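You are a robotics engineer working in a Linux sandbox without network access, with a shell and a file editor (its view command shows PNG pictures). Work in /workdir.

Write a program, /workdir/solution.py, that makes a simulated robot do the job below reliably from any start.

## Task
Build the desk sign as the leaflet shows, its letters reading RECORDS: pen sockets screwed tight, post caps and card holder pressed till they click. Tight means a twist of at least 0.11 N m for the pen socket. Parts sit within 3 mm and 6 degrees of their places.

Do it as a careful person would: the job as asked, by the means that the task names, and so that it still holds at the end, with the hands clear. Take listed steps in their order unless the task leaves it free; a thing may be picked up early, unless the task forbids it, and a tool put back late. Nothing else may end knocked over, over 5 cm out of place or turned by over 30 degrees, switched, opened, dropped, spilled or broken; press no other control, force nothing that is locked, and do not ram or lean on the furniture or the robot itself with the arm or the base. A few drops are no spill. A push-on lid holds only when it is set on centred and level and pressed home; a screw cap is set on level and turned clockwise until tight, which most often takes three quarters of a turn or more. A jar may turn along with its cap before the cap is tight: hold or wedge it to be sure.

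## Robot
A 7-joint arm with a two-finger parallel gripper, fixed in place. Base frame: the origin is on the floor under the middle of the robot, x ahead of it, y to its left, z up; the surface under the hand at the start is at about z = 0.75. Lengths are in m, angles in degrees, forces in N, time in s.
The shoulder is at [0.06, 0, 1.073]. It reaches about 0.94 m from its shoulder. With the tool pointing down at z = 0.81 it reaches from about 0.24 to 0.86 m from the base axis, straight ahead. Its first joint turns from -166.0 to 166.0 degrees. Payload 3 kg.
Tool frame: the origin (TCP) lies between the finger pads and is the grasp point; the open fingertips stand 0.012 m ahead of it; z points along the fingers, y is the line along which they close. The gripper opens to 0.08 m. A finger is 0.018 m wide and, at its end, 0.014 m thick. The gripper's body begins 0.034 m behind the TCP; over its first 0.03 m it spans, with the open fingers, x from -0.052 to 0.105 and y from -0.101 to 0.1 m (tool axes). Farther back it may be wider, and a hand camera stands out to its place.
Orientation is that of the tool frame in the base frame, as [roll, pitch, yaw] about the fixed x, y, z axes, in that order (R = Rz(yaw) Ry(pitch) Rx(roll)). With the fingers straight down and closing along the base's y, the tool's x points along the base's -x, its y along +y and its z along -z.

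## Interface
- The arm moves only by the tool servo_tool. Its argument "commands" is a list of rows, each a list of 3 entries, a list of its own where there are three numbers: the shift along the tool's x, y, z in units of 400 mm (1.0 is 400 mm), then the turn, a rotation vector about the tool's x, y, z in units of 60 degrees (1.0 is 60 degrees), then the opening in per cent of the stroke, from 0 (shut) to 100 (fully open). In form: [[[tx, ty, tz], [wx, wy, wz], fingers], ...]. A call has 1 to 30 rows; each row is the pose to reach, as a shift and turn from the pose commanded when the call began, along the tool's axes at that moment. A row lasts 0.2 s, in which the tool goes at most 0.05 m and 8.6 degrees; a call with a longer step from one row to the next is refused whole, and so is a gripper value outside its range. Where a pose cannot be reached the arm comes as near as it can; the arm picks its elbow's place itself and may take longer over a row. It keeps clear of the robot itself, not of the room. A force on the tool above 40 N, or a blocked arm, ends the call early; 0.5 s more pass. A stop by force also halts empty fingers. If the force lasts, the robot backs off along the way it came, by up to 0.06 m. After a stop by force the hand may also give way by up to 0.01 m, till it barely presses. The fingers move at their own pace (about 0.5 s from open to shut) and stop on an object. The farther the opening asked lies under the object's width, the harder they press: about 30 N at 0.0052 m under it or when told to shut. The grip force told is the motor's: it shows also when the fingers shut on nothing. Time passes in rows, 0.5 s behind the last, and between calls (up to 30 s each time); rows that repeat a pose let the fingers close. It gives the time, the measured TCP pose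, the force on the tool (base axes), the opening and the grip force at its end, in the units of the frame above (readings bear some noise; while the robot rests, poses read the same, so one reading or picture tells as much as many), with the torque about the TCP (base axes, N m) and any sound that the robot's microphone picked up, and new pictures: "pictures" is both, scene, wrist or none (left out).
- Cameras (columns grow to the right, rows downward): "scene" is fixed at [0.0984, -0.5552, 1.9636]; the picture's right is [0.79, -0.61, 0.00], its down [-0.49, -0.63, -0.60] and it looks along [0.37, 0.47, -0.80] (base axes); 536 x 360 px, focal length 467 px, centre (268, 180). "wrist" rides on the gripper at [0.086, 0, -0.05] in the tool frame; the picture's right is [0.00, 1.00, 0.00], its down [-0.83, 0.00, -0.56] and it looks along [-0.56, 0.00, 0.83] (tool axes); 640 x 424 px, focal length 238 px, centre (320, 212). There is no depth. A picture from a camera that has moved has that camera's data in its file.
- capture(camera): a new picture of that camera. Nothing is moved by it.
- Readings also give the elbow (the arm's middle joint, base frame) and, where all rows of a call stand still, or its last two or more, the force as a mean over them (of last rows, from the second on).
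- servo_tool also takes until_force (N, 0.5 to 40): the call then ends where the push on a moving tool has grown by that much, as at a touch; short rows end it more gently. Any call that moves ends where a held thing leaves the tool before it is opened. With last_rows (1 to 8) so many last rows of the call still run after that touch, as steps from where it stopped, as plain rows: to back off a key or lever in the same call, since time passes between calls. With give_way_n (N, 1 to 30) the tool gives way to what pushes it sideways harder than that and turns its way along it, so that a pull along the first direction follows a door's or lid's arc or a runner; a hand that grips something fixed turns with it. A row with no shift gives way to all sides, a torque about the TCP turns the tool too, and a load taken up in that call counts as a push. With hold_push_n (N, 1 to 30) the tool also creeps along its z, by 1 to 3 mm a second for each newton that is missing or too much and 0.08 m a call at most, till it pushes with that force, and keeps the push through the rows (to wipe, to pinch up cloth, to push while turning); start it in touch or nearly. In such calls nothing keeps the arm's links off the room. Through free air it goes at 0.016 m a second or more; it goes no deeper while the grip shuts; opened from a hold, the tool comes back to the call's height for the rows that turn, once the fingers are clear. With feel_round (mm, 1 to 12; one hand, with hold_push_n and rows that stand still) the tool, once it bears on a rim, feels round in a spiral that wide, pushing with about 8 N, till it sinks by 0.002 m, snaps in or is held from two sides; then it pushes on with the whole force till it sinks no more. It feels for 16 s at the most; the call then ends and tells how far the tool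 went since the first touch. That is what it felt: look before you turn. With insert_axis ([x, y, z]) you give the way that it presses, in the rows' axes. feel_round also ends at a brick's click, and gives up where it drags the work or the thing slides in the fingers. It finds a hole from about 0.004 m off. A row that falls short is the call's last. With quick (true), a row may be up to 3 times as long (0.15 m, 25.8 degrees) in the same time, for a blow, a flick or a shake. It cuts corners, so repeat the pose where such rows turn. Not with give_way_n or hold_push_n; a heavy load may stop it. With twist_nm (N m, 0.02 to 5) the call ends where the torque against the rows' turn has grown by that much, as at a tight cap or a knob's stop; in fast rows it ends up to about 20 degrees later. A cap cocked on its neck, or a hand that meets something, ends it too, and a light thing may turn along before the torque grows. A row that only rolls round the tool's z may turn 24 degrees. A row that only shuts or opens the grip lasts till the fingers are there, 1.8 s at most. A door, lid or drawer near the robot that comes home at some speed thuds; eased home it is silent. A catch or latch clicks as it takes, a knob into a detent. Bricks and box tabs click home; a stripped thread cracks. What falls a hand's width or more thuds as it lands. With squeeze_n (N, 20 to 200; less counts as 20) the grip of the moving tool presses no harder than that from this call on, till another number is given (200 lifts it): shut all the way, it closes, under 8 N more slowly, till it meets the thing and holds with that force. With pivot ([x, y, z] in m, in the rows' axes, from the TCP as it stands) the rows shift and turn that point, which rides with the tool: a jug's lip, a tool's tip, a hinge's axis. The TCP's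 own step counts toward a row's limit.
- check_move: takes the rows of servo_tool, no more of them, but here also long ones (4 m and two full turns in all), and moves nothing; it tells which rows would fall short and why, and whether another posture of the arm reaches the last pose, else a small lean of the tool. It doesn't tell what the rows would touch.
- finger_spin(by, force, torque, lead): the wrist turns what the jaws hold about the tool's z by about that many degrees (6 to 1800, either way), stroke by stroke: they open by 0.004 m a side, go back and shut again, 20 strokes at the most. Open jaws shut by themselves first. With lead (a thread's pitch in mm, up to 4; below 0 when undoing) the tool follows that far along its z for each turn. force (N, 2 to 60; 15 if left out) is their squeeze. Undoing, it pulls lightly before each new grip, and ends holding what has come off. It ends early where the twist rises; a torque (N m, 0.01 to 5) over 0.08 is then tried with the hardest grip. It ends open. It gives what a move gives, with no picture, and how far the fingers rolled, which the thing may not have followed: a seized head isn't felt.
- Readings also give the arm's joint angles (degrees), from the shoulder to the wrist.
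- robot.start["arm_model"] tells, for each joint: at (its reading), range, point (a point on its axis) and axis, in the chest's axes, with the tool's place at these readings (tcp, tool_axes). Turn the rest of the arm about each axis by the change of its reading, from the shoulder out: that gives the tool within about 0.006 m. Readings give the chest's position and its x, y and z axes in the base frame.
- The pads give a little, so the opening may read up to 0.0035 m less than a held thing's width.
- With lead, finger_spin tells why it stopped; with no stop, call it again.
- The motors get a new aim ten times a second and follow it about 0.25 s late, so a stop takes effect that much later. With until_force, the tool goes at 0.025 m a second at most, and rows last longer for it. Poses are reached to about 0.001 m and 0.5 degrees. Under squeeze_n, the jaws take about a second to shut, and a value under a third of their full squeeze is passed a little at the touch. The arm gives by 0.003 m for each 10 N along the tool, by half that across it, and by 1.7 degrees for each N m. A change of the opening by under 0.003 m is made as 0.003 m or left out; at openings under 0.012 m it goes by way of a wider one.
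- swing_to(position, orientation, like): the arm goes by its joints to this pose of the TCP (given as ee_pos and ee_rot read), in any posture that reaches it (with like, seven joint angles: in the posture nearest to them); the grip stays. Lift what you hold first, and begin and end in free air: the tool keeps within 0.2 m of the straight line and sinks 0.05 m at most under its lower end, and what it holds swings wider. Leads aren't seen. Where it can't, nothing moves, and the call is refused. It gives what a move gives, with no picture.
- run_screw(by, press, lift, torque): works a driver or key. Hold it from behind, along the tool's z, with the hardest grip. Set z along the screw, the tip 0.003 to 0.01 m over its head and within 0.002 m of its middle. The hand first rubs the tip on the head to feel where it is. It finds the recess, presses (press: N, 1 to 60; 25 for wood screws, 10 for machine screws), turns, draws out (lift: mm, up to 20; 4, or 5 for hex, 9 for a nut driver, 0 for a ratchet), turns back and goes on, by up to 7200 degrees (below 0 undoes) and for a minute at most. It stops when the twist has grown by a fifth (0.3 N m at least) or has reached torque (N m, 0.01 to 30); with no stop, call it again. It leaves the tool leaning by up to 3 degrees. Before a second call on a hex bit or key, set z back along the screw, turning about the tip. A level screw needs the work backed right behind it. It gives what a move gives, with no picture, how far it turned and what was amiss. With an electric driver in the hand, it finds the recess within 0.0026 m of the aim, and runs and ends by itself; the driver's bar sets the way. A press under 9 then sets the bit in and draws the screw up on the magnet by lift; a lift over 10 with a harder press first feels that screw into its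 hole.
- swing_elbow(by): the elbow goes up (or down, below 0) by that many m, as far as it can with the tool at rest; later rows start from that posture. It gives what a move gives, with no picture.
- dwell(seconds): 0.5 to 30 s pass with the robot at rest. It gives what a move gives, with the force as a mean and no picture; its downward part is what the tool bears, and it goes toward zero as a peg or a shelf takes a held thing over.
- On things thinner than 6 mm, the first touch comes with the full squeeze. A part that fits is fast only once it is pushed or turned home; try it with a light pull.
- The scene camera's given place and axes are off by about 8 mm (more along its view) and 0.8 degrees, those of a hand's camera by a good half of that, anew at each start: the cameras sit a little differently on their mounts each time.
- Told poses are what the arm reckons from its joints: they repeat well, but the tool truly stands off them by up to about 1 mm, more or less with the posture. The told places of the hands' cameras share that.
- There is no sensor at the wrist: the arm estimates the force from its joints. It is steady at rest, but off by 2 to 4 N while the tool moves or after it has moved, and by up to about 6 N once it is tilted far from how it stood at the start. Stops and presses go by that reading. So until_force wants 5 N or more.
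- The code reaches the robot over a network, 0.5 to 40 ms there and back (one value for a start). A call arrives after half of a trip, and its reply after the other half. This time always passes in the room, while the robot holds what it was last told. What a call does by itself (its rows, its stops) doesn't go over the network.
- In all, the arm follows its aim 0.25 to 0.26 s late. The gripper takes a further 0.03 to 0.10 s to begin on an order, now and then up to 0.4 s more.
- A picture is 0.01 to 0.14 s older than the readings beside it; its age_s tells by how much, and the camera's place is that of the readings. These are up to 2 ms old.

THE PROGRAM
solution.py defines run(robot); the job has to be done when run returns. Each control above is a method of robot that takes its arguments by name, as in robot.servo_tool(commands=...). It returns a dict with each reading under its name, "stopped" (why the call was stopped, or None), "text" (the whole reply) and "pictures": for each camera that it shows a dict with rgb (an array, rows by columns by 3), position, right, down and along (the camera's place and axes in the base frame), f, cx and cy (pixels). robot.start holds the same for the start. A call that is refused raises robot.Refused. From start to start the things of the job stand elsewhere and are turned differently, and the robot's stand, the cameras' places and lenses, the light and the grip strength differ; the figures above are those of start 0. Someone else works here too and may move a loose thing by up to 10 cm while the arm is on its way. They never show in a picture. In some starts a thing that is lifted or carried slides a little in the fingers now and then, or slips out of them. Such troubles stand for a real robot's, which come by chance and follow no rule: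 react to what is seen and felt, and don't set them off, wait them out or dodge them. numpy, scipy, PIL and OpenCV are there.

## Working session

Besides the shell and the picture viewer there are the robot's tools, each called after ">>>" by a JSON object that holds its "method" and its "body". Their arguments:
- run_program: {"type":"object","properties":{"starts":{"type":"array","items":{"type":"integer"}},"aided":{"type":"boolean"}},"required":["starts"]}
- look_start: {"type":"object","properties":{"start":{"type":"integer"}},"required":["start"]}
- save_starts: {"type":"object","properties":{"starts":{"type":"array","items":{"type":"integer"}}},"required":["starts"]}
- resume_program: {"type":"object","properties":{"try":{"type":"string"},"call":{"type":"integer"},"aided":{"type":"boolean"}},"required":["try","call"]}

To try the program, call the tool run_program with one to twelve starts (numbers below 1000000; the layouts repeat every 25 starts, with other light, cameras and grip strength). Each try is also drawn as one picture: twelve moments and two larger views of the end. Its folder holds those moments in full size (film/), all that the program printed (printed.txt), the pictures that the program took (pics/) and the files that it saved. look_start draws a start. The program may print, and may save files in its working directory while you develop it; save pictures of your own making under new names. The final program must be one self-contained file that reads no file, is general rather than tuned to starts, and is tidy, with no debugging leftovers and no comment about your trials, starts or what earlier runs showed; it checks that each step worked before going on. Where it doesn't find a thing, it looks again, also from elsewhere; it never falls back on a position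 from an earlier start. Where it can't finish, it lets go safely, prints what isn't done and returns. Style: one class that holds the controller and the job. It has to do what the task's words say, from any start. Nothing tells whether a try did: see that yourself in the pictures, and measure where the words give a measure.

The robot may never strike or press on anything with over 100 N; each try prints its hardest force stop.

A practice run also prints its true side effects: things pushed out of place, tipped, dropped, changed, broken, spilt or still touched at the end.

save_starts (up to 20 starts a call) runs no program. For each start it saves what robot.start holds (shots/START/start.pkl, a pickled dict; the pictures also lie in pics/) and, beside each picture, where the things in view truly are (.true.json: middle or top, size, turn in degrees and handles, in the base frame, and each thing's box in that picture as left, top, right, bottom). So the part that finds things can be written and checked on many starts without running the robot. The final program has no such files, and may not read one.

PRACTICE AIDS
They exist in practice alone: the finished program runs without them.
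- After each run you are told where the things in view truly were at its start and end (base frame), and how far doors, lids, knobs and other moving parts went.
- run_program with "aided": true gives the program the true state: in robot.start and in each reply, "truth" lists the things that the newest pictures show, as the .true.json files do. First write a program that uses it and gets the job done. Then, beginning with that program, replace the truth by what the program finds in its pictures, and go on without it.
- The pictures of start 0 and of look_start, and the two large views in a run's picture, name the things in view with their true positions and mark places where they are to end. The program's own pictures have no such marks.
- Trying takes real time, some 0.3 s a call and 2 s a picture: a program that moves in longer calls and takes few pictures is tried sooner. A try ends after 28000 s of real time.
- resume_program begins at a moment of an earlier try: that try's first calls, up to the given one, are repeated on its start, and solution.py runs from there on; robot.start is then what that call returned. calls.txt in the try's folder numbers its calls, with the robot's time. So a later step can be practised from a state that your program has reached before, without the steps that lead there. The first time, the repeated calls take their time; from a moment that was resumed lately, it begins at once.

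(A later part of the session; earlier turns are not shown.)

```bash
cd /workdir && cat src/f_find.py src/g_read.py src/g_take.py
```

```text
# ---------------------------------------------------------------- finding the parts

SIDES = np.array([np.eye(4), *(turn(axis, a) for axis in 'xy' for a in (90, -90)), turn('x', 180)])


def make_thing(kind, T, score=1.0):
    return Record(kind=kind, T=T, score=score, in_hand=None,
                  evidence=np.zeros((len(kind.ways), len(kind.labels))) if kind in PARTS else None)


def boxes_of(*things):
    return np.vstack([NO_BOXES] + [moved_boxes(thing.T, thing.kind.boxes) for thing in things])


def middle(thing):
    return place(thing.T, thing.kind.centre)


def spun(T, centre, axis, angle):
    return nudged(T, np.r_[0, 0, 0, np.radians(angle) * np.asarray(axis)], centre)


def set_down(kind, T, point):
    """The pose with the axes of T that has the part's underside over the point."""
    T = pose(R=T[:3, :3])
    low = corners(moved_boxes(T, kind.boxes))[:, 2].min()
    return shifted(T, point - [*place(T, kind.centre)[:2], low])


def plinth_site(picture):
    """Roughly where the dark plinth lies between its two wooden trays, by the room's camera."""
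    view, line = make_view(picture), np.arange(-1.1, 1.105, 0.01)
    X = np.stack(np.meshgrid(0.3 + line, line, [DESK + 0.015], indexing='ij'), -1)[:, :, 0]
    colours = sample(view.rgb, project(view, X)).astype(np.float32)
    warm = colours[..., 0] - colours[..., 2]
    warm = ramp(warm / np.percentile(warm[colours.any(-1)], 97), 0.2, 0.5).astype(np.float32)
    near, sites = grid(500, 10).reshape(101, 101, 3), []
    for yaw in range(-180, 180, 3):
        u, v, _ = place(turn('z', -yaw), near / MM).transpose(2, 0, 1)
        kernel = 0
        for left, right, front, back, weight in ((-440, -210, -95, 130, 1), (205, 445, -95, 130, 1), (-155, 155, -80, 75, -1),
                                                 (-450, 450, -200, -120, -1), (-520, -460, -100, 130, -0.3)):
            area = (u > left) & (u < right) & (v > front) & (v < back)
            kernel = kernel + weight * area / area.sum()
        vote = cv2.filter2D(warm, -1, kernel, borderType=cv2.BORDER_CONSTANT) - 9 * (X @ turn('z', yaw)[:3, 1] < 0.2)
        sites.append((vote.max(), yaw, X.reshape(-1, 3)[vote.argmax()]))
    _, yaw, point = max(sites, key=lambda site: site[0])
    return pose([*point[:2], DESK]) @ turn('z', yaw)


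def rests(kind):
    """For each side that a part can lie on, its turns that look different."""
    if 'rests' not in kind.cache:
        groups, seen, alike = [], np.zeros((0, 3, 3)), np.vstack(kind.ways[:, None] @ kind.twins)
        for side in SIDES:
            group = []
            for T in spins(10) @ side:
                if not (np.einsum('ij,nij->n', T[:3, :3], seen) > 2.98).any():
                    group.append(T)
                    seen = np.vstack([seen, (T @ alike)[:, :3, :3]])
            groups += [group] * bool(group)
        kind.cache['rests'] = groups
    return kind.cache['rests']


def best_views(views, kind, T, blockers, count):
    """The nearest of the views that show most of a part."""
    centre = place(T, kind.centre)
    views = [view for view in views if in_frame(view, project(view, centre))]
    worth = [edges_in_view(kind, T, view, blockers, 40).share ** 2 / norm(view.T[:3, 3] - centre) for view in views]
    return [views[k] for k in np.argsort(worth)[::-1][:count] if worth[k] > 0.2 * max(worth)]


def likeness(kind, T, views, blockers):
    """How much the pictures look like the part at that pose, from 0 to 1."""
    match, fill, halo = [], [], []
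    for view in views:
        edges = edges_in_view(kind, T, view, blockers, 200)
        if len(edges.X):
            offset, clear = seek_edges(view, edges, 2)
            like, rim = paint(view, kind.colour), edges.inward != 0
            inner = project(view, 0.65 * edges.X + 0.35 * place(T, kind.centre))
            outer = edges.pixels - 4 * edges.inward[:, None] * edges.normal
            match.extend(np.minimum(1.5 * clear / (1 + (offset / 0.9) ** 2), 1))
            fill.extend(sample(like, inner[None])[0] / 255)
            halo.extend(sample(like, outer[None])[0][rim] / 255)
    if len(halo) < 12:
        return 0.0
    return np.mean(match) * min(np.mean(fill) / kind.fill, 1) * (1 - 0.7 * np.mean(halo))


def refined(kind, T, views, blockers):
    """The part fitted to the views: leaning as it does in T, unless it plainly doesn't."""
    level = fit(kind, T, views, blockers, FLAT, (3, 3, 2, 2))[0]
    free = fit(kind, level, views, blockers, FREE, (3, 3, 3, 2, 2))[0]
    level, free = (make_thing(kind, U, likeness(kind, U, views, blockers)) for U in (level, free))
    return free if free.score > 1.15 * level.score else level


def colour_spots(kind, points, views, blockers):
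    """The points, laid out as a grid, at which the views agree on a patch of the part's colour."""
    total, weight = np.zeros(points.shape[:2]), np.zeros(points.shape[:2]) + 3
    for view in views:
        pixels = project(view, points)
        shows = in_frame(view, pixels) & (norm(points - view.T[:3, 3]) < 0.5)
        if shows.any():
            shows[shows] = in_sight(view, points[shows], blockers)
            near = shows * norm(points - view.T[:3, 3]) ** -2.0
            total, weight = total + near * sample(paint(view, kind.colour), pixels) / 255, weight + near
    agreed = cv2.GaussianBlur(total / weight, (0, 0), 1.5) / kind.fill
    agreed -= cv2.GaussianBlur(agreed, (0, 0), 10)
    peaks = (agreed >= cv2.dilate(agreed, np.ones((7, 7)))) & (agreed > 0.15)
    return points[peaks][np.argsort(-agreed[peaks])], np.sort(agreed[peaks])[::-1]


def guess_at(kind, spot, levels, views, blockers):
    """The likeliest poses of a part that rests near the spot on one of the levels."""
    views = best_views(views, kind, set_down(kind, np.eye(4), np.r_[spot[:2], max(levels)]), blockers, 4)
    shifts = grid(min(max(kind.size) / MM / 2, 20), 2, (np.array(levels) - levels[0]) / MM)
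    starts = [best_start(kind, [set_down(kind, T, np.r_[spot[:2], levels[0]]) for T in group], views, blockers, shifts)
              for group in rests(kind)]
    top = max(vote for _, vote in starts)
    return [refined(kind, T, views, blockers) for T, vote in starts if vote > max(0.8 * top, 0.15)]


def guess_leaning(kind, centre, views, blockers):
    """The likeliest poses of a part that has its middle near the centre and may lean any way."""
    views = best_views(views, kind, pose(centre - kind.centre), blockers, 3)
    starts, shifts = [], grid(12, 3, range(-12, 13, 3))
    for group, lean in itertools.product(rests(kind), (20, 40)):
        turns = [way @ turn('x', lean) @ way.T @ T for T in group[::2] for way in spins(45)]
        poses = [shifted(T, centre - place(T, kind.centre)) for T in turns]
        starts.append(best_start(kind, poses, views, blockers, shifts, 40))
    starts.sort(key=lambda start: -start[1])
    return [refined(kind, fit(kind, T, views, blockers, FREE, (6, 5, 4, 4))[0], views, blockers) for T, _ in starts[:4]]


def overlap(a, b):
    """Whether two things would be in one another."""
    if norm(middle(a) - middle(b)) > (norm(a.kind.size) + norm(b.kind.size)) / 2:
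        return False
    return clearance(boxes_of(a)[None], boxes_of(b), 0)[0] < -4 * MM

# ---------------------------------------------------------------- reading the parts
# A part's outline leaves open which way round it is. Its print and its holes tell that.

WORD = 'RECORDS'
DOT = 0.5       # mm between the points at which a printed face is looked up


def inks(drawing, cell):
    """The patches of ink that a drawing shows side by side, its cells so many mm wide."""
    patches = zip(*(line.split() for line in drawing.strip().splitlines()))
    patches = [np.float32([['.:+#'.index(c) for c in row] for row in patch]) for patch in patches]
    return [cv2.resize(patch, None, fx=cell / DOT, fy=cell / DOT) for patch in patches]


LETTER.labels = 'RECODS'
LETTER.prints = [(at(0, -7.9, 26) @ turn('x', 90), inks("""
    .#####+:...... ..:++++++#+... ......:+++:... .....:++:..... .++++++::..... .....::+:.....
    .#######+..... ..:########... ....:#######:. ...:######:... :########+.... ....+#####:...
    .###::###:.... ..:##++++++... ...+####+###+. ..+###++###:.. :###++#####... ...+######+...
    .##+...##+.... ..:##:........ ..+##+....:++. ..##+....##+.. :##.....+##+.. ...##+..:++...
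    .##+...##+.... ..+##......... .:##+......... .+#+......##:. :##......+##.. ...##:........
    .##+..:##+.... ..+##:........ .+#+.......... .##:......+#+. :##.......##:. ...###:.......
    .###+####..... ..+###++++:... .##+.......... .##.......:#+. :##.......+#+. ...:###+......
    .#######:..... ..:#######+... .##:.......... :##.......:#+. :##.......+#+. ....+####:....
    .###+###+..... ..+###++++:... .##:.......... .##.......:#+. :##.......+#+. .....:####....
    .##+..###:.... ..+##:........ .##+.......... .##:......+#+. :##.......##:. .......+##+...
    .##+..:###.... ..:##......... .+##.......... .+#+......##:. :##......:##.. ........+##...
    .##+...:##+... ..:##:........ ..###......:+. .:##:....+##.. :##.....:##+.. ..:#....+##...
    .##+....+##:.. ..+##+::::+... ..:###+:::+##. ..+###++###:.. :##+:++####... ..:##:::##+...
    .##+.....###.. ..+########:.. ...:########+. ...+######:... :########+.... ..:#######:...
    .++:.....:++:. ..:########... ....:++###+:.. ....:+#++:.... :######+:..... ...:+####:....
    .............. .............. .............. .............. .............. ..............
    """, 1.6)), (at(0, 0, 44), inks("""
    ..:::+:... ...:::::.. ....:::... ...:++:... ..:::::... ...::::...
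    .:######:. ..+#####:. ..:####+.. ..+####+.. .+#####+.. ..+####+..
    .:######+. ..+#####:. ..######+. .:######:. .+######:. .:######:.
    .:##:.+##. ..+##+::.. .:##+:###. .+##.:##+. .+##..##+. .:##::##+.
    .:##..:##. ..+##..... .:##..+##. .+#+..+#+. .+#+..##+. .+##..:+:.
    .:##..+##. ..+##..... .:##..+##. .+#+..+#+. .+#+..+#+. .:##:.....
    .:##+:##+. ..+##:.... .:##..:+:. .+#+..+#+. .+#+..+#+. ..###:....
    .:######:. ..+####+.. .:##...... .+#+..+#+. .+#+..+#+. ..:###:...
    .:######.. ..+#####.. .:##...... .+#+..+#+. .+#+..+#+. ...:###:..
    .:##+:##+. ..+##++:.. .:##...... .+#+..+#+. .+#+..+#+. ....:###..
    .:##..+#+. ..+##..... .:##..:#+. .+#+..+#+. .+#+..+#+. .....:##+.
    .:##..+#+. ..+#+..... .:##..+##. .+#+..+#+. .+#+..+#+. .:#+..##+.
    .:##..+#+. ..+#+..... .:##..+##. .+##..##+. .+#+..+#+. .+##..+#+.
    .:##..+#+. ..+##:.... .:##+:###. .+##::##+. .+##..##+. .:##::##+.
    .:##:.+##. ..+#####:. ..######+. .:######:. .+######:. .:######:.
    .:##:.+##. ..+#####:. ..:#####.. ..:####:.. .+#####+.. ..+####+..
    ..++..:+:. ...++++:.. ....:+:... ....::.... .:++++:... ....:::...
    """, 0.75))]
PACK.prints = [(side @ at(0, -6, 40) @ turn('x', 90), inks("""
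    ....................................
    .+#++:#.#...+#++:...++++.+:.:#:+#++.
    .+:..:#.#...++.....++..+:+:.:#..#...
    .+#++:#.#...+###:..++..+++:.:#..#...
    .#+:::#.#...++.....++..#:++.:+..#...
    .#:..:#.###++##++...+##+.:#+#:..#...
    ..........:...::.....:.....:........
    """, 2.0)) for side in spins(180)]

GROOVED = np.array([1.0, 0.0, 0.0])
for kind, marks in (
        (SOCKET, [mouth(circle(17), 48), mouth(circle(5), 0, -UP)]),
        (CAP, [mouth(rectangle(19, 19), 0, -UP)]), (POT, [mouth(circle(30.2), 34)]),
        (POST, [mouth(rectangle(6, 6, 6), 88), edge_rows([9, -9, 16], [9, 9, 16], GROOVED, GROOVED, HOLLOW),
                np.vstack([edge_rows([9, y, 16], [9, y, 88], GROOVED, GROOVED, HOLLOW) for y in (-3, 3)])])):
    kind.tells = [make_shape([rows], [kind.boxes]) for rows in marks]


def sharpened(image, blur):
    return cv2.GaussianBlur(image, (0, 0), blur) - cv2.GaussianBlur(image, (0, 0), 2.0 / DOT)


def print_evidence(view, frame, patches, blockers):
    """For each patch of ink, how much a face in the picture speaks for it or against it."""
    sight = view.T[:3, 3] - frame[:3, 3]
    pixel, facing = norm(sight) / view.f / MM, unit(sight) @ frame[:3, 2]
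    rows, columns = np.array(patches[0].shape) + 4
    x, y = np.meshgrid(np.arange(columns) - columns / 2 + 0.5, rows / 2 - 0.5 - np.arange(rows))
    X = place(frame, np.dstack([x, y, 0 * x]) * DOT * MM)
    if facing < 0.2 or in_sight(view, X[2::5, 2::5].reshape(-1, 3), blockers).mean() < 0.9:
        return np.zeros(len(patches))
    seen = sample(view.rgb, project(view, X)).mean(2).astype(np.float32)
    seen = sharpened(-seen / (np.percentile(seen, 80) + 1), 0.5)
    blur = min(0.5 * pixel / np.sqrt(facing), 1.5) / DOT
    agreed = [cv2.matchTemplate(seen, sharpened(np.pad(patch, 2), blur)[2:-2, 2:-2], cv2.TM_CCOEFF_NORMED).max()
              for patch in patches]
    agreed = np.maximum(agreed, 0) ** 2 * seen.var() / (seen.var() + 0.015 ** 2)
    return min(facing / pixel ** 2, 1) * (-np.log(1.02 - agreed) - 0.4)


def hole_evidence(view, tells, T, blockers):
    """How much the picture speaks for the rims of a part's holes, or against them."""
    edges = edges_in_view(tells, T, view, blockers)
    if len(edges.X) < 8:
        return 0.0
    sight = view.T[:3, 3] - edges.X.mean(0)
    pixel, facing = norm(sight) / view.f / MM, unit(sight) @ T[:3, :3] @ tells.edges[0, 6:9]
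    offset, clear = seek_edges(view, edges, 2)
    return 2 * edges.share * min(facing / pixel, 1) ** 2 * (np.mean(clear / (1 + (offset / 1.5) ** 2)) - 0.4)


def read(thing, view, blockers):
    """Adds what a picture says for each way round that a thing may be, and for each of its labels."""
    kind, more = thing.kind, np.zeros((len(thing.kind.ways), len(thing.kind.labels)))
    for row, T in zip(more, thing.T @ kind.ways):
        for frame, patches in kind.prints:
            row += print_evidence(view, T @ frame, patches, blockers)
        for tells in kind.tells:
            row += hole_evidence(view, tells, T, blockers)
    thing.evidence = thing.evidence + more


def turn_right_way(thing, label=' '):
    """Gives a thing the pose that its evidence favours; tells how sure that is and whether it changed."""
    ways, column = thing.kind.ways, thing.evidence[:, thing.kind.labels.index(label)]
    best, lead = column.argmax(), np.diff(np.sort(np.r_[-9, column]))[-1]
    alike = np.einsum('aij,btij->abt', (ways[best] @ ways)[:, :3, :3], (ways[:, None] @ thing.kind.twins)[..., :3, :3])
    thing.T, thing.evidence = thing.T @ ways[best], thing.evidence[alike.max(2).argmax(1)]
    return lead, best != 0

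# ---------------------------------------------------------------- grips

PLAY = 6 * MM       # by how much the open fingers are at least wider than a part
REGRIP = 3.0        # what it costs to put a part down and take it anew
ASKEW = 2.0         # what a grip costs more that isn't square to the part
PAD = np.array([(x, 0, z) for x in (-7.2, -3.6, 0, 3.6, 7.2) for z in (-6, -2, 2, 6, 10)]) * MM


def grips(kind):
    """The ways to hold a part: the tool's poses in its frame (by twin and grip), widths and costs."""
    if 'grips' not in kind.cache:
        found = []
        for face in kind.faces:
            halves = (inverse(face.frame) @ kind.twins @ face.frame)[:, 1, 1]
            flips = (0,) if halves.min() < -0.99 else (0, 180)
            for height, back, angle, flip in itertools.product(face.heights, (0, 4, 8, 12), range(0, 360, 15), flips):
                T = at(z=height) @ turn('y', angle) @ turn('z', flip) @ at(z=-back)
                x, _, z = place(T, PAD).T / MM
                touching = (np.abs(x) < face.breadth / 2) & (z > face.low) & (z < face.high)
                share, T = touching.mean() / min(face.breadth / 14, 1), face.frame @ T
                if share > 0.35:
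                    lever = norm(T[:3, 3] - kind.centre) / 0.05
                    cost = face.cost + 3 * max(1 - share, 0) ** 2 + lever ** 2 + back / 100
                    found.append((T, face.width, cost, PAD[touching].mean(0)))
        T, width, cost, touch = map(np.array, zip(*found))
        free = clearance(moved_boxes(T, HAND_BODY), kind.boxes, 5 * MM) >= 5 * MM
        kind.cache['grips'] = Record(T=kind.twins[:, None] @ T[free], width=width[free], cost=cost[free], touch=touch[free])
    return kind.cache['grips']


def tilt_of(tools):
    return np.degrees(np.arccos(np.clip(-tools[..., 2, 2], -1, 1)))


def awkwardness(tools):
    return tilt_of(tools) + 500 * np.abs(tools[..., 2, 1])


def slant_cost(tools, most_tilt=65, most_lean=0.05):
    """What it costs that the fingers don't point down and don't close level."""
    tilt, lean = tilt_of(tools), np.abs(tools[..., 2, 1])
    return np.where((tilt < most_tilt) & (lean < lean.min() + most_lean), (tilt / 45) ** 2 + 10 * lean ** 2, np.inf)


def way_out(tools):
    """The direction, as near to up as may be, in which the open fingers slide off a part."""
    return unit(UP - tools[..., 2:3, 1] * tools[..., :3, 1])


def tightness(tools, opening, world, wanted=4 * MM, least=0.5 * MM):
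    """What each pose of the hand costs for want of room; where it would touch, there is no end to it."""
    cost, roomy = np.full(len(tools), np.inf), wanted + 11 * MM
    fingers = clearance(moved_boxes(tools, finger_boxes(opening)), world, wanted)
    free = np.flatnonzero(fingers > least)
    body = clearance(moved_boxes(tools[free], HAND_BODY), world, roomy)
    leaning = np.abs(tools[free, 2, 1]) > 0.05
    for back in (0.015, 0.03, 0.05):
        higher = tools[free[leaning]]
        higher[:, :3, 3] += back * way_out(higher)
        body[leaning] = np.minimum(body[leaning], clearance(moved_boxes(higher, HAND_BODY), world, roomy))
    cost[free] = np.where(body > least + MM, 4 * (1 - fingers[free] / wanted) ** 2 + 4 * (1 - body / roomy) ** 2, np.inf)
    return cost


def steady_sides(kind):
    """The poses in which a part rests safely on a flat top, and the cost of each grip there."""
    if 'sides' not in kind.cache:
        kind.cache['sides'] = []
        for T in (set_down(kind, side, np.zeros(3)) for side in SIDES):
            size = np.ptp(corners(moved_boxes(T, kind.boxes)), axis=0)
            if min(size[:2]) > 0.13 * size[2]:
                tools = T @ grips(kind).T
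                cost = slant_cost(tools)
                cost[np.isfinite(cost)] += tightness(tools[np.isfinite(cost)], WIDE / 2, SURROUNDINGS[:1])
                kind.cache['sides'].append(Record(T=T, cost=cost))
    return kind.cache['sides']


def ways_home(kind, seating, direct):
    """For each grip, what it costs from there to the seat and the rest on the way, if one is needed.

    A rest is a side to lay the part on, with the next grip and the cost from there. All are given, too.
    """
    options = grips(kind)
    to_go, then = seating + options.cost, np.full(len(seating), None)
    for last in (False, False, True):
        again = [side.cost + to_go for side in steady_sides(kind)]
        stops = [Record(side=side.T, grip=options.T.reshape(-1, 4, 4)[cost.argmin()], cost=REGRIP + cost.min())
                 for side, cost in zip(steady_sides(kind), again)]
        if last and not direct:
            to_go = np.full(len(seating), np.inf)
        for side, stop in zip(steady_sides(kind), stops):
            total = options.cost + side.cost.min(0) + stop.cost
            then[total < to_go] = stop
            to_go = np.minimum(to_go, total)
    return to_go, then, stops


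def rough_grips(thing, count=15000):
    """Grips that are askew to a loose thing, which turns into them or is caught by its corners.

    Gives the hand's poses, the openings and the costs.
    """
    options, chance = grips(thing.kind), np.random.default_rng(0)
    tools = thing.T @ options.T
    cost = slant_cost(tools, 65, 0.4) + options.cost
    odds = np.exp(-cost.ravel() / 3)
    twin, grip = np.unravel_index(chance.choice(odds.size, count, p=odds / odds.sum()), cost.shape)
    tools = tools[twin, grip]
    pivot = tools[:, :3, 3] + np.einsum('nij,nj->ni', tools[:, :3, :3], options.touch[grip])
    most = np.maximum(45 - 2.2 * norm((pivot - middle(thing))[:, :2]) / MM, 5)
    skew, tilt, lean, sink = chance.uniform(-1, 1, (4, count, 1))
    skew = np.radians(skew * most[:, None])
    R = (Rotation.from_rotvec(skew * UP) * Rotation.from_rotvec(0.13 * tilt * tools[:, :3, 1] + 0.1 * lean * tools[:, :3, 0]))
    tools[:, :3, 3] = pivot + R.apply(tools[:, :3, 3] - pivot + 2 * MM * sink * tools[:, :3, 2])
    tools[:, :3, :3] = R.as_matrix() @ tools[:, :3, :3]
    skew, foot = np.abs(skew[:, 0]), (22 + 25 * np.sin(np.radians(tilt_of(tools)))) * MM
    whole = 2 * np.abs(np.einsum('nkj,nj->nk', corners(boxes_of(thing)) - tools[:, None, :3, 3], tools[:, :3, 1])).max(1)
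    opening = np.minimum(whole, (options.width[grip] + foot * np.sin(skew)) / np.cos(skew)) + PLAY
    some = opening < WIDE
    return tools[some], opening[some], (cost[twin, grip] + (skew / 0.5) ** 2)[some]


def squared_up(thing):
    """A thing's pose; if it is round and lies, rolled so that two of its faces to grip stand upright."""
    if not thing.kind.round or abs(thing.T[2, 2]) > 0.97:
        return thing.T
    return thing.T @ turn('z', wrap(24 * heading(thing.T[2, :2])) / 24)


# ---------------------------------------------------------------- the leaflet's steps

def make_seat(kind, T, depth, how='insert', hosts=(), label=' ', most_tilt=32):
    """A part's pose on the plinth, how deep it goes in (mm), and the seats of the parts that take it."""
    return Record(kind=kind, T=T, depth=depth * MM, how=how, hosts=hosts, label=label, most_tilt=most_tilt)


SOCKET_SEATS = [make_seat(SOCKET, at(*stud, PLINTH_TOP), 9, 'screw', most_tilt=1) for stud in STUDS]
POST_SEATS = [make_seat(POST, at(*hole, 8, yaw), 16) for hole, yaw in zip(POST_HOLES, (0, 180))]
CARD_SEAT = make_seat(HOLDER, at(*HOLDER_SEAT, 16), 8, 'press')
SEATS = [
    *SOCKET_SEATS, *POST_SEATS, make_seat(PLATE, at(0, 58, 24), 72, hosts=POST_SEATS),
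    *(make_seat(CAP, at(*hole, 88), 8, 'press', [post]) for hole, post in zip(POST_HOLES, POST_SEATS)),
    CARD_SEAT, make_seat(INKPOT, at(*INKPOT_SEAT, 16), 8), make_seat(POT, at(*POT_SEAT, 16), 8),
    make_seat(PACK, at(*HOLDER_SEAT, 28), 22, hosts=[CARD_SEAT]),
    *(make_seat(LETTER, at(*slot, 14), 10, label=letter) for slot, letter in zip(SLOTS, WORD)),
    *(make_seat(pen, at(*stud, 40), 32, hosts=[socket], most_tilt=95)
      for pen, stud, socket in zip((RED_PEN, BLUE_PEN), STUDS, SOCKET_SEATS))]
```

```bash
cd /workdir && cat src/h_motion.py src/i_look.py; cat dev/hook.py; ls runs/017_start1
```

```text
# ---------------------------------------------------------------- the controller and the job

TOUR = [((0, -170), (0, -230)), ((-230, -130), (-200, -230)), ((-380, -90), (-400, -200)), ((-380, 80), (-410, 0)),
        ((-380, 170), (-390, 180)), ((-280, 170), (-280, 170)), ((-260, 50), (-230, -10)), ((260, 50), (230, -10)),
        ((280, 190), (270, 180)), ((380, 190), (380, 190)), ((380, 60), (410, 0)), ((380, -90), (400, -190)),
        ((230, -110), (200, -200))]     # seen from the plinth (mm): where the camera looks, and from where


class Trouble(Exception):
    """A step did not go as it should."""


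class SignBuilder:
    def __init__(self, robot):
        self.robot = robot
        self.arm = arm_model(robot.start)
        self.opening = WIDE                 # what the fingers were last told
        self.mount = np.eye(4)              # the camera's true pose, from its told one
        self.site = None                    # where the plinth stood at first
        self.plinth, self.trays = None, []
        self.fixtures = []                  # plinth, trays and leaflet
        self.things = []                    # the parts, as far as they are found
        self.held = None
        self.seated = {}                    # by seat, the parts that are home
        self.tried = []                     # the seats that a part was brought to
        self.fastened = set()               # the seats where a part was screwed tight or clicked
        self.lost = []                      # the parts that weren't where they seemed to be
        self.last = None                    # the part that was handled last
        self.clicked = False
        self.haze = 160                     # things that aren't known may stand this high (mm)
        self.gains = np.ones(3)             # what makes the camera's colours true
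        self.note(robot.start)

    # ------------------------------------------------------------ moving

    def note(self, reply):
        self.reply, self.gap = reply, reply['finger_gap']
        self.joints = np.array(reply['joint angles'])
        self.clicked |= any(sound in str(reply.get('heard')) for sound in ('click', 'snap'))
        self.tool = pose(reply['ee_pos'], Rotation.from_euler('xyz', reply['ee_rot'], degrees=True).as_matrix())
        if self.held:
            self.held.T = self.tool @ self.held.in_hand

    def send(self, poses, **options):
        """One call that takes the hand through the poses; gives why it stopped early, if so."""
        steps = inverse(self.tool) @ np.array(poses)
        turns = Rotation.from_matrix(steps[:, :3, :3]).as_rotvec(degrees=True)
        rows = [[(step[:3, 3] / 0.4).tolist(), (angle / 60).tolist(), float(100 * self.opening / WIDE)]
                for step, angle in zip(steps, turns)]
        self.note(self.robot.servo_tool(commands=rows, **options))
        if self.held and self.gap < max(self.held.width - 4.5 * MM, 1 * MM):
            thing, self.held = self.held, None
            self.forget(thing)
            raise Trouble(f'the {thing.kind.name} slipped out')
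        return self.reply['stopped']

    def settle(self, goal, within, tries=2):
        """Takes up what the hand is off its goal."""
        for _ in range(tries):
            if norm((goal - self.tool)[:3, 3]) > within or norm(turn_between(self.tool, goal)) > within / (2 * MM):
                self.send([*waypoints(self.tool, goal), goal])

    def follow_path(self, path):
        for k in range(0, len(path), 22):
            some = path[k:k + 22]
            if self.send([*some, some[-1]]):
                raise Trouble(f"the arm was {self.reply['stopped']}")
            if norm((some[-1] - self.tool)[:3, 3]) > 15 * MM:
                raise Trouble('the arm fell short')

    def creep(self, goal, force=7, stride=1.5 * MM, **options):
        """Goes slowly to the goal; tells whether it met something on the way."""
        path = waypoints(self.tool, goal, stride=stride, swing=1.0)
        return any(self.send(path[k:k + 30], until_force=force, **options) for k in range(0, len(path), 30))

    def ease_off(self):
        """Takes back the push with which the hand bears down."""
        if self.reply['ft_force'][2] > 4:
            self.send([shifted(self.tool, 0.45 * MM * self.reply['ft_force'][2] * UP)] * 2)

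    def rise(self, by, stride=0.02):
        self.ease_off()
        self.follow_path(waypoints(self.tool, shifted(self.tool, by * UP), stride=stride))

    def blockers(self, *left_out):
        """The boxes of everything that stands on the desk or is in the hand."""
        things = [thing for thing in self.fixtures + self.things if thing not in left_out]
        return np.vstack([moved_boxes(self.site, SURROUNDINGS[1:]), boxes_of(*things)])

    def world(self, *left_out):
        """The boxes that the hand has to keep clear of."""
        return np.vstack([moved_boxes(self.site, SURROUNDINGS[:1]), self.blockers(self.held, *left_out)])

    def route(self, goal):
        """The lowest way up, across and down to the goal that is clear and within the joints' range."""
        world, movers = self.world(), [HAND_BODY, finger_boxes(max(self.gap, self.opening))]
        if self.held:
            movers.append(moved_boxes(self.held.in_hand, self.held.kind.boxes))
        movers = np.vstack(movers)
        if norm((goal - self.tool)[:2, 3]) > 0.12:
            world = np.vstack([world, block(3000, 3000, 0, self.haze, self.site)])
        lowest = max(goal[2, 3], self.tool[2, 3])
        for height in lowest + np.array([0, 1, 2, 3, 4, 5, 6, 8, 10, 13, 16, 20]) * 0.015:
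            a, b = (shifted(T, (height - T[2, 3]) * UP) for T in (self.tool, goal))
            upright = [hand(T[:3, 3], yaw_and_lean(T)[0]) for T in (a, b)]
            for long_way, stops in itertools.product((False, True), ([a, b], [a, *upright, b])):
                across = np.vstack([waypoints(p, q, long_way and 2 * k + 2 == len(stops), 0.015)
                                    for k, (p, q) in enumerate(zip(stops, stops[1:]))])
                if clearance(moved_boxes(across, movers), world, 8 * MM).min() < 8 * MM:
                    continue
                legs = [waypoints(p, q, long_way and 2 * k == len(stops))
                        for k, (p, q) in enumerate(zip([self.tool, *stops], [*stops, goal]))
                        if not np.allclose(p, q, atol=1e-4)]
                path = np.vstack(legs or [goal[None]])
                trail, miss = follow(self.arm, [self.joints], path[:, None])
                room = joint_room(self.arm, np.vstack([self.joints, trail[:, 0]]))
                if (miss < 0.003 and room.min() >= min(2, room[0] - 0.5)
                        and arm_clearance(self.arm, trail[:, 0], self.world()).min() > 0):
                    return path
        return None

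    def raise_elbow(self):
        """Brings the elbow back up where it has drifted aside."""
        upright = postures(self.arm, [self.tool])[0]
        sunk = forward(self.arm, upright)[2][0, 3, 2] - forward(self.arm, self.joints[None])[2][0, 3, 2]
        if sunk > 0.015:
            self.note(self.robot.swing_elbow(by=float(sunk)))

    def travel(self, goal, within=2 * MM):
        path = self.route(goal)
        if path is None:
            home = self.site @ hand((0, -0.2, 0.25), 90)
            detour = self.route(home)
            if detour is not None:
                self.follow_path(detour)
            self.raise_elbow()
            path = self.route(goal)
        if path is None:
            raise Trouble('the arm has no clear way there')
        top = len(path) - 1 - path[::-1, 2, 3].round(4).argmax()
        far = norm((goal - self.tool)[:2, 3]) > 0.05 or norm(turn_between(self.tool, goal)) > 20
        if far:
            self.follow_path(path[:top + 1])
            self.raise_elbow()
            path = waypoints(self.tool, goal) if top + 1 < len(path) else []
        self.follow_path(path)
        self.settle(goal, within)

    def strains(self, tools, opening, world, others, *room):
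        """What each pose of the hand costs: in the world and for the joints, then by each of the others."""
        costs = np.zeros((1 + len(others), len(tools)))
        costs[0], opening = tightness(tools, opening, world, *room), np.broadcast_to(opening, len(tools))
        free = np.flatnonzero(np.isfinite(costs[0]))
        if len(free):
            rough = (tools[free, :3] * [20, 20, 20, 100]).round().reshape(len(free), -1)
            _, some, like = np.unique(rough + 0.0, axis=0, return_index=True, return_inverse=True)
            q, spare = postures(self.arm, tools[free[some]])
            above = follow(self.arm, q, [tools[free[some]] + pose(0.05 * k * UP) - np.eye(4) for k in (1, 2)])[0][-1]
            spare = np.minimum(spare, joint_room(self.arm, above))
            costs[0, free] += np.where(spare > 4, 2 * np.maximum(1 - spare / 20, 0) ** 2, np.inf)[like.ravel()]
            for cost, boxes in zip(costs, [world, *others]):
                cost[free] += np.where(arm_clearance(self.arm, q, boxes) > 8 * MM, 0, np.inf)[like.ravel()]
            for cost, boxes in zip(costs[1:], others):
                cost[free] += tightness(tools[free], opening[free], boxes, *room)
        return costs

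    def strain(self, tools, opening, world, *room):
        return self.strains(tools, opening, world, [], *room)[0]

    # ------------------------------------------------------------ looking

    def snap(self):
        view = make_view(self.robot.capture(camera='wrist')['pictures']['wrist'], self.tool, self.gap)
        view.T, view.gains = view.told @ self.mount, self.gains
        return view

    def look_at(self, point, eye, yaw=None, tilt=-15):
        """A picture of the point from the eye, or from as near to it as the hand gets."""
        inward = unit((self.arm.points[0] - eye) * [1, 1, 0])
        moves = np.array([back * inward + up * UP for back in (0, 0.03, 0.06, 0.1, 0.15)
                          for up in (0, 0.025, 0.05, 0.08, 0.12)])
        now = yaw_and_lean(self.tool)[0] if yaw is None else yaw
        angles = np.array(list(itertools.product(range(-180, 180, 15), range(-30, 31, 15))))
        tools = np.tile([hand((0, 0, 0), now + a, b) for a, b in angles], (len(moves), 1, 1, 1))
        tools[..., :3, 3] = eye + moves[:, None] - (tools @ CAMERA)[..., :3, 3]
        sight = unit(np.einsum('mi,maij->maj', point - eye - moves, (tools @ CAMERA)[..., :3, :3]))
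        cost = (norm(moves)[:, None] / 0.03 + (norm(sight - unit(np.array([0, -0.15, 1]))) / 0.4) ** 4
                + np.abs(angles[:, 0]) / (120 if yaw is None else 30) + np.abs(angles[:, 1] - tilt) / 30)
        world = self.world()
        cost += 5 * np.array([hidden(eye + move, point[None], world, -2 * MM) for move in moves])
        order = np.argsort(cost.ravel())[:1500]
        tools, cost = tools.reshape(-1, 4, 4)[order], cost.ravel()[order]
        world = np.vstack([world, block(3000, 3000, 0, self.haze - 40, self.site)])
        best = (np.inf, None)
        for k in range(0, len(cost), 50):
            if cost[k] < best[0]:
                total = cost[k:k + 50] + self.strain(tools[k:k + 50], WIDE, world, 20 * MM, 10 * MM)
                best = min(best, (total.min(), k + total.argmin()), key=lambda pair: pair[0])
        if best[1] is None:
            raise Trouble('the hand cannot get a look there')
        if not self.held:
            self.opening = WIDE
        self.travel(tools[best[1]], 6 * MM)
        return self.snap()

    def look_near(self, frame, point, eye, **how):
        """As look_at, with the places in mm in some frame."""
        return self.look_at(place(frame, np.array(point) * MM), place(frame, np.array(eye) * MM), **how)

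    def find_plinth(self):
        """Finds the plinth, and with it the camera's true place on the hand."""
        picture = self.robot.start['pictures']['scene']
        for eye in ((0, -100, 270), (0, -160, 330), (0, -60, 240)):
            self.site = site = plinth_site(picture)
            self.fixtures = [make_thing(LEAFLET, site @ at(-10, 120))]
            front = heading(site[:3, 1])
            views = [self.look_near(site, (0, 0, 20), eye, yaw=front, tilt=0)]
            turns = [site @ turn('z', angle) for angle in range(-10, 11)]
            T = best_start(PLINTH, turns, views, NO_BOXES, grid(70, 2), 200)[0]
            T, match = fit(PLINTH, T, views, NO_BOXES, FREE[:3] + FLAT[3:])
            self.site = shifted(T, (DESK - T[2, 3]) * UP)
            if match > 0.5:
                break
            picture = self.robot.capture(camera='scene')['pictures']['scene']
        else:
            raise Trouble('the plinth is not to be seen')
        self.fixtures = [make_thing(LEAFLET, self.site @ at(-10, 140))]
        for eye, yaw, tilt in (((0, -150, 170), 0, 15), ((-90, -50, 200), -70, 0), ((0, -30, 230), 0, -30),
                               ((90, -50, 200), 70, 0), ((20, 20, 220), 150, -15)):
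            views.append(self.look_near(self.site, (0, -25, 20), eye, yaw=front + yaw, tilt=tilt))
        self.site, self.mount = fit_mount(PLINTH, self.site, views, self.mount, (12, 10, 8, 6, 4, 3, 2, 2, 2))
        self.plinth = make_thing(PLINTH, self.site)
        self.fixtures.append(self.plinth)

    def tour(self, stops, height):
        """Pictures of the desk from the stops that the hand can get to."""
        views = []
        for point, eye in stops:
            try:
                views.append(self.look_near(self.site, (*point, 0), (*eye, height)))
            except Trouble:
                continue
        return views

    def survey(self):
        """Finds the trays, the leaflet and the parts."""
        views, found = self.tour(TOUR, 270), []
        for kind, T in ((LETTER_TRAY, at(-325, 15)), (FITTINGS_TRAY, at(325, 15)), (LEAFLET, at(-10, 152))):
            turns = [self.site @ T @ turn('z', angle) for angle in np.arange(-15, 15.1, 1.5)]
            T = best_start(kind, turns, views, NO_BOXES, grid(36, 3), 60)[0]
            found.append(make_thing(kind, *fit(kind, T, views, NO_BOXES, FLAT, (5, 4, 3, 2, 2))))
        self.trays, self.fixtures = found[:2], found + [self.plinth]
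        wood = np.vstack([place(tray.T, grid(100, 20, (TRAY_TOP,))) for tray in self.trays])
        colours = [sample(view.rgb, project(view, wood)[None])[0][in_sight(view, wood, NO_BOXES)] for view in views]
        self.gains[:] = WOOD / np.median(np.vstack(colours), 0)
        self.search(views, PARTS)
        self.haze = 70

    def missing(self, kind):
        return kind.count - sum(thing.kind is kind for thing in self.things)

    def adopt(self, guesses, least, views):
        """Takes the best of the guesses for true, as far as such parts are missing."""
        for thing in sorted(guesses, key=lambda guess: -guess.score):
            doubts = sum(other.kind is thing.kind and overlap(thing, other) for other in self.lost) - 1
            if (thing.score > least + 0.15 * max(doubts, 0) and self.missing(thing.kind)
< truncated lines 268-293 >
...kind, T in BERTHS]
        berths += [(seat.kind, self.plinth.T @ seat.T) for seat in self.tried if seat not in self.seated]
        self.adopt([refined(kind, T, best_views(views, kind, T, blockers, 5), blockers)
                    for kind, T in berths if kind in kinds and self.missing(kind)], 0.3, views)
        x, y = np.meshgrid(np.arange(-600, 560, 4), np.arange(-400, 360, 4))
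        points = place(self.site, np.dstack([x, y, 0 * x]) * MM)
        points[..., 2] = self.level(points) + 7 * MM
        blockers, guesses = self.blockers(), []
        for kind in filter(self.missing, kinds):
            for spot in colour_spots(kind, points, views, blockers)[0][:self.missing(kind) + 4]:
                levels = sorted({float(self.level(spot, grow)) for grow in (-0.015, 0, 0.015)})
                guesses += filter(self.at_rest, guess_at(kind, spot, levels, views, blockers))
        self.adopt(guesses, 0.45, views)
        for kind in filter(self.missing, kinds):
            free = [g for g in guesses if g.kind is kind and not any(overlap(g, o) for o in self.things)]
            for guess in sorted(free, key=lambda g: -g.score)[:2]:
                self.adopt(filter(self.at_rest, guess_leaning(kind, middle(guess), views, self.blockers())), 0.45, views)

    def look_round(self, point, radius, height, count):
        """Pictures of a point from several sides."""
        x, y, _ = place(inverse(self.site), point) / MM
        turns = np.radians(-90 + 360 * np.arange(count) / count)
        return self.tour([((x, y), (x + radius * np.cos(a), y + radius * np.sin(a))) for a in turns], height)

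    def seek(self, kind):
        """Looks for missing parts: where one was last, then all over the desk."""
        places = [middle(thing) for thing in self.lost if thing.kind is kind]
        for wide in (False, True) if places else (True,):
            if self.missing(kind):
                views = self.tour(TOUR[::-1], 230) if wide else self.look_round(places[-1], 80, 220, 3)
                for top in (self.plinth, *self.trays):
                    self.follow_up(top, views)
                self.review(views)
                self.search(views, PARTS)

    def forget(self, thing):
        self.things.remove(thing)
        self.lost.append(thing)
        self.seated = {seat: other for seat, other in self.seated.items() if other is not thing}

    def review(self, views):
        """Forgets the things that the views should show well and don't."""
        fast = [self.seated.get(seat) for seat in self.fastened]
        for thing in [thing for thing in self.things if thing is not self.held and thing not in fast]:
            kind, blockers = thing.kind, self.blockers(thing)
            some = [view for view in best_views(views, kind, thing.T, blockers, 3) if norm(view.T[:3, 3] - middle(thing)) < 0.35
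                    and edges_in_view(kind, thing.T, view, blockers).share > 0.6]
            if len(some) > 1 and fit(kind, thing.T, some, blockers, (1, 1, 1, 2, 2, 2), (3, 2, 2))[1] < 0.25:
                self.forget(thing)

    def follow_up(self, top, views, far=True):
        """Fits the plinth or a tray to new pictures, and moves all that stands on it along."""
        load = [thing for thing in self.things if thing is not self.held
                and (np.abs(place(inverse(top.T), middle(thing))[:2]) < top.kind.boxes[0, 3, :2]).all()]
        fixed = {thing: seat.T for seat, thing in self.seated.items()} if top is self.plinth else {
            thing: inverse(top.T) @ thing.T for thing in load}
        edges = np.vstack([top.kind.edges[:0]] + [moved_edges(T, thing.kind.edges) for thing, T in fixed.items()])
        shape = make_shape([top.kind.edges, edges[edges[:, 2] > 2 * top.kind.boxes[0, 3, 2]]],
                           [block(1, 1, 0, 1), top.kind.boxes[1:], *(moved_boxes(T, thing.kind.boxes) for thing, T in fixed.items())], True)
        blockers = self.blockers(top, *fixed)
        shown = sorted(((edges_in_view(shape, top.T, view, blockers).X, view) for view in views), key=lambda pair: -len(pair[0]))
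        views = [view for points, view in shown[:6] if len(points) > (150 if far else 40)]
        if not views:
            return 0.0
        T, match = fit(shape, top.T, views, blockers, FLAT, (5, 4, 3, 2, 2))
        for enough, shifts, angles in ((0.8, grid(9, 1), np.arange(-3, 4)), (0.4 * far, grid(105, 3), np.arange(-15, 16, 1.5))):
            if match < enough:
                turns = [spun(top.T, shown[0][0].mean(0), UP, angle) for angle in angles]
                start = best_start(shape, turns, views[:2], blockers, shifts, 150)[0]
                other, better = fit(shape, start, views, blockers, FLAT, (5, 4, 3, 2, 2))
                if better > 1.1 * match:
                    T, match = other, better
        if match > 0.3:
            for thing in load:
                thing.T = T @ inverse(top.T) @ thing.T
            top.T = T
        return match

    def check_plinth(self):
        """Looks at the whole plinth, which may have moved."""
        front = heading(self.plinth.T[:3, 1])
        views = [self.look_near(self.plinth.T, (0, -20, 20), (0, -110, 250), yaw=front, tilt=0)]
        if self.follow_up(self.plinth, views) < 0.35:
            raise Trouble('the plinth is not where it was')

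    def refit(self, thing, view, reach=12):
        """Fits a thing that is at rest to one more picture; tells whether it may be there."""
        kind, blockers, turning = thing.kind, self.blockers(thing), (0.01, 0.01, 5)
        if edges_in_view(kind, thing.T, view, blockers).share < 0.25:
            return True
        T, thing.score = sighted(kind, thing.T, view, blockers, (1.5, 1.5, 0.6), turning)
        if thing.score < 0.8:
            angles = np.linspace(-reach, reach, 7) * 0.04 / norm(kind.size) if abs(thing.T[2, 2]) < 0.97 or not kind.round else [0]
            turns = [spun(thing.T, middle(thing), UP, angle) for angle in angles]
            start = best_start(kind, turns, [view], blockers, grid(reach, 0.75), 120)[0]
            other, match = sighted(kind, start, view, blockers, (3, 3, 0.6), turning)
            if match > 1.2 * thing.score + 0.05:
                T, thing.score = other, match
        if thing.score > 0.33:
            thing.T = shifted(T, (thing.T[2, 3] - T[2, 3]) * UP)
            read(thing, view, blockers)
        return thing.score > 0.33

    def make_sure_of(self, thing, view, reach=12):
        if not self.refit(thing, view, reach):
            self.forget(thing)
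            raise Trouble(f'the {thing.kind.name} is not where it was')

    def inspect(self, thing, sure):
        """Looks at a thing's telling faces, one after the other, till sure() holds."""
        normals = [thing.T[:3, 2], -thing.T[:3, 2]] + [thing.T[:3, 1], -thing.T[:3, 1]] * bool(thing.kind.prints)
        sights = [unit(normal + 0.9 * UP) for normal in normals if normal[2] > -0.5]
        for sight in sorted(sights, key=lambda sight: norm(middle(thing) + 0.15 * sight - self.tool[:3, 3])):
            if sure():
                break
            try:
                view = self.look_at(middle(thing), middle(thing) + 0.15 * sight)
            except Trouble:
                continue
            self.make_sure_of(thing, view)
import pickle, time, traceback, functools
LOG, EXTRA, STATE, EXPERIMENT, OFFSET = [], {'trace': [], 'states': {}}, None, None, 0
import io, base64
SHARED = {n: v for n, v in globals().items() if isinstance(v, Record) and n.isupper()}
SHARED.update({'SEAT%d' % k: v for k, v in enumerate(globals().get('SEATS', []))})
class Pick(pickle.Pickler):
    def persistent_id(s, o):
        if isinstance(o, Record): return next((n for n, v in SHARED.items() if v is o), None)
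    def reducer_override(s, o):
        return NotImplemented
class Unpick(pickle.Unpickler):
    def persistent_load(s, n): return SHARED[n]
    def find_class(s, m, n): return Record if n == 'Record' else super().find_class(m, n)
import sys, types
sys.modules.setdefault('rec', types.ModuleType('rec')).Record = Record; Record.__module__ = 'rec'
def freeze(B):
    f = io.BytesIO(); Pick(f).dump({k: v for k, v in vars(B).items() if k not in ('robot', 'reply')}); return f.getvalue()
import builtins
def log(*a): LOG.append(' '.join(map(str, a)))
def print(*a): log('PRINT', *a)
class Spy:
    def __init__(s, robot):
        s.robot, s.start, s.Refused, s.calls, s.pics = robot, robot.start, robot.Refused, [('skip', {}, {'pictures': {}})] * OFFSET, 0
    def __getattr__(s, name):
        def call(**k):
            r = getattr(s.robot, name)(**k)
            slim = {a: b for a, b in r.items() if a != 'pictures'}
            slim['pictures'] = {c: {a: b for a, b in p.items() if a != 'rgb'} for c, p in (r.get('pictures') or {}).items()}
            s.calls.append((name, k, slim))
            o = ' '.join('%s=%s' % (a[:9], b) for a, b in k.items() if a not in ('commands', 'camera', 'insert_axis', 'squeeze_n'))
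            extra = {a: b for a, b in r.items() if a not in ('time_s', 'ee_pos', 'ee_rot', 'ft_force', 'torque', 'finger_gap', 'finger_force', 'joint angles', 'elbow', 'chest position', 'chest axes', 'text', 'pictures', 'stopped', 'truth') and not a.startswith(('joints allow', 'stopped in', 'mean force'))}
            if name not in ('capture', 'swing_elbow') and (o or extra or r.get('stopped')):
                log('     #%d' % len(s.calls), name[:6], o, 'z %.1f' % (r['ee_pos'][2] * 1000 - 750), 'F', r['ft_force'], 'gap %.1f' % (r['finger_gap'] * 1000), (r.get('stopped') or '').replace('stopped in ', '').replace('the force on the tool changed by as much as was asked', 'touch').split(';')[0], extra or '')
            return r
        return call
def brief(T, P):
    U = inverse(P) @ T; e = Rotation.from_matrix(U[:3, :3]).as_euler('xyz', degrees=True)
    return '(%.1f %.1f %.1f | %.1f %.1f %.1f)' % (*U[:3, 3] / MM, *e)
def delta(A, B, c=np.zeros(3), axes=np.eye(3)):
    return '[%.1f %.1f %.1f | %.1f %.1f %.1f]' % (*(place(B, c) - place(A, c)) @ axes / MM, *turn_between(A, B) @ axes)
class Dev(SignBuilder):
    def keep(s): EXTRA['states'][len(s.robot.calls)] = freeze(s)
    def work_on(s, seat):
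        s.keep(); log('STEP', s.n(), SEATS.index(seat), seat.kind.name, seat.label); return super().work_on(seat)
    def misfit(s, thing, seat):
        m = super().misfit(thing, seat)
        if m < 3: log('   misfit %.2f' % m)
        return m
    def forget(s, thing): log('  FORGET', s.n(), thing.kind.name, brief(thing.T, s.site)); super().forget(thing)
    def adopt(s, *a):
        k = len(s.things); super().adopt(*a)
        if s.haze < 100:
            for t in s.things[k:]: log('  FOUND', s.n(), t.kind.name, '%.2f' % t.score, brief(t.T, s.site))
    def bring_over(s, *a): s.keep(); log('  OVER', s.n()); r = s.goal = super().bring_over(*a); s.keep(); return r
    def n(s): return '#%d' % len(s.robot.calls)
    def tr(s, name, T): EXTRA['trace'].append((len(s.robot.calls), name, T)); EXTRA.update(mount=s.mount, gains=s.gains, plinth=s.site)
    def survey(s):
        super().survey(); log('SURVEY', s.n(), 'plinth', np.round(s.site[:3, 3], 4), round(heading(s.site[:3, 0]), 2), ' '.join(f'{t.kind.name[-6:]}:{t.score:.2f}' for t in s.things), 'missing', [k.name for k in PARTS if s.missing(k)])
    def refit(s, thing, view, *a):
        T = thing.T
        try: return super().refit(thing, view, *a)
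        finally: s.tr(thing.kind.name, thing.T); log('   refit', s.n(), thing.kind.name, '%.2f' % thing.score, brief(thing.T, s.site), delta(T, thing.T, thing.kind.centre, s.site[:3, :3]), np.round(np.sort(np.max(thing.evidence, 1))[::-1][:2], 1) if len(thing.evidence) > 1 else '')
    def check_hold(s, view):
        T = s.held.T; super().check_hold(view); s.tr(s.held.kind.name, s.held.T); log('   hold', s.n(), '%.2f' % s.held.score, delta(T, s.held.T, s.held.kind.centre, s.tool[:3, :3]))
    def seat_seen(s, seat, view):
        T = super().seat_seen(seat, view); log('   seat', delta(s.plinth.T @ seat.T, T, axes=s.site[:3, :3])); return T
    def take(s, thing, grip, label=None):
        log('  TAKE', s.n(), thing.kind.name, label, brief(thing.T, s.site), 'tool', brief(thing.T @ grip.T, s.site), 'open %.0f cost %.1f' % (grip.opening / MM, grip.cost), 'rough' if grip.rough else 'aside' if grip.then else 'home', 'cpu %.0f' % time.process_time())
        super().take(thing, grip, label)
    def insert(s, seat, *a):
        r = super().insert(seat, *a); log('   inserted', s.n(), delta(s.goal, s.held.T, axes=s.site[:3, :3])); return r
    def follow_up(s, top, views, *a):
        T = top.T; m = super().follow_up(top, views, *a); s.tr('plinth', s.plinth.T); log('   follow', s.n(), 'plinth' if top is s.plinth else 'tray', '%.2f' % m, delta(T, top.T, axes=s.site[:3, :3])); return m
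    def seek(s, kind):
        m = s.missing(kind); super().seek(kind)
        if m: log('  SEEK', s.n(), kind.name, m, '->', s.missing(kind))
def run(robot):
    spy = Spy(robot)
    try:
        if STATE:
            B = Dev.__new__(Dev); vars(B).update(Unpick(io.BytesIO(base64.b64decode(STATE))).load()); B.robot = spy
            for k, v in getattr(B, 'defaults', {}).items(): vars(B).setdefault(k, v)
            B.reply = robot.start
            (EXPERIMENT or Dev.build)(B)
        else: (EXPERIMENT or Dev.run)(Dev(spy))
    except BaseException as e:
        log(traceback.format_exc()[-1500:])
    finally:
        log('calls', len(spy.calls), 'cpu %.0f' % time.process_time())
        builtins.print('; '.join([l[:100].replace('PRINT ', '') for l, m in zip(LOG, [0] + LOG) if l.startswith(('PRINT', 'Traceb', 'calls'))][-6:]))
        open('log.txt', 'w').write('\n'.join(LOG) + '\n')
        if type(robot).__name__ != 'Replay': pickle.dump((robot.start, spy.calls, EXTRA), open('calls.pkl', 'wb'))
calls.pkl
calls.txt
film
film.png
log.txt
pics
printed.txt
solution.py
```

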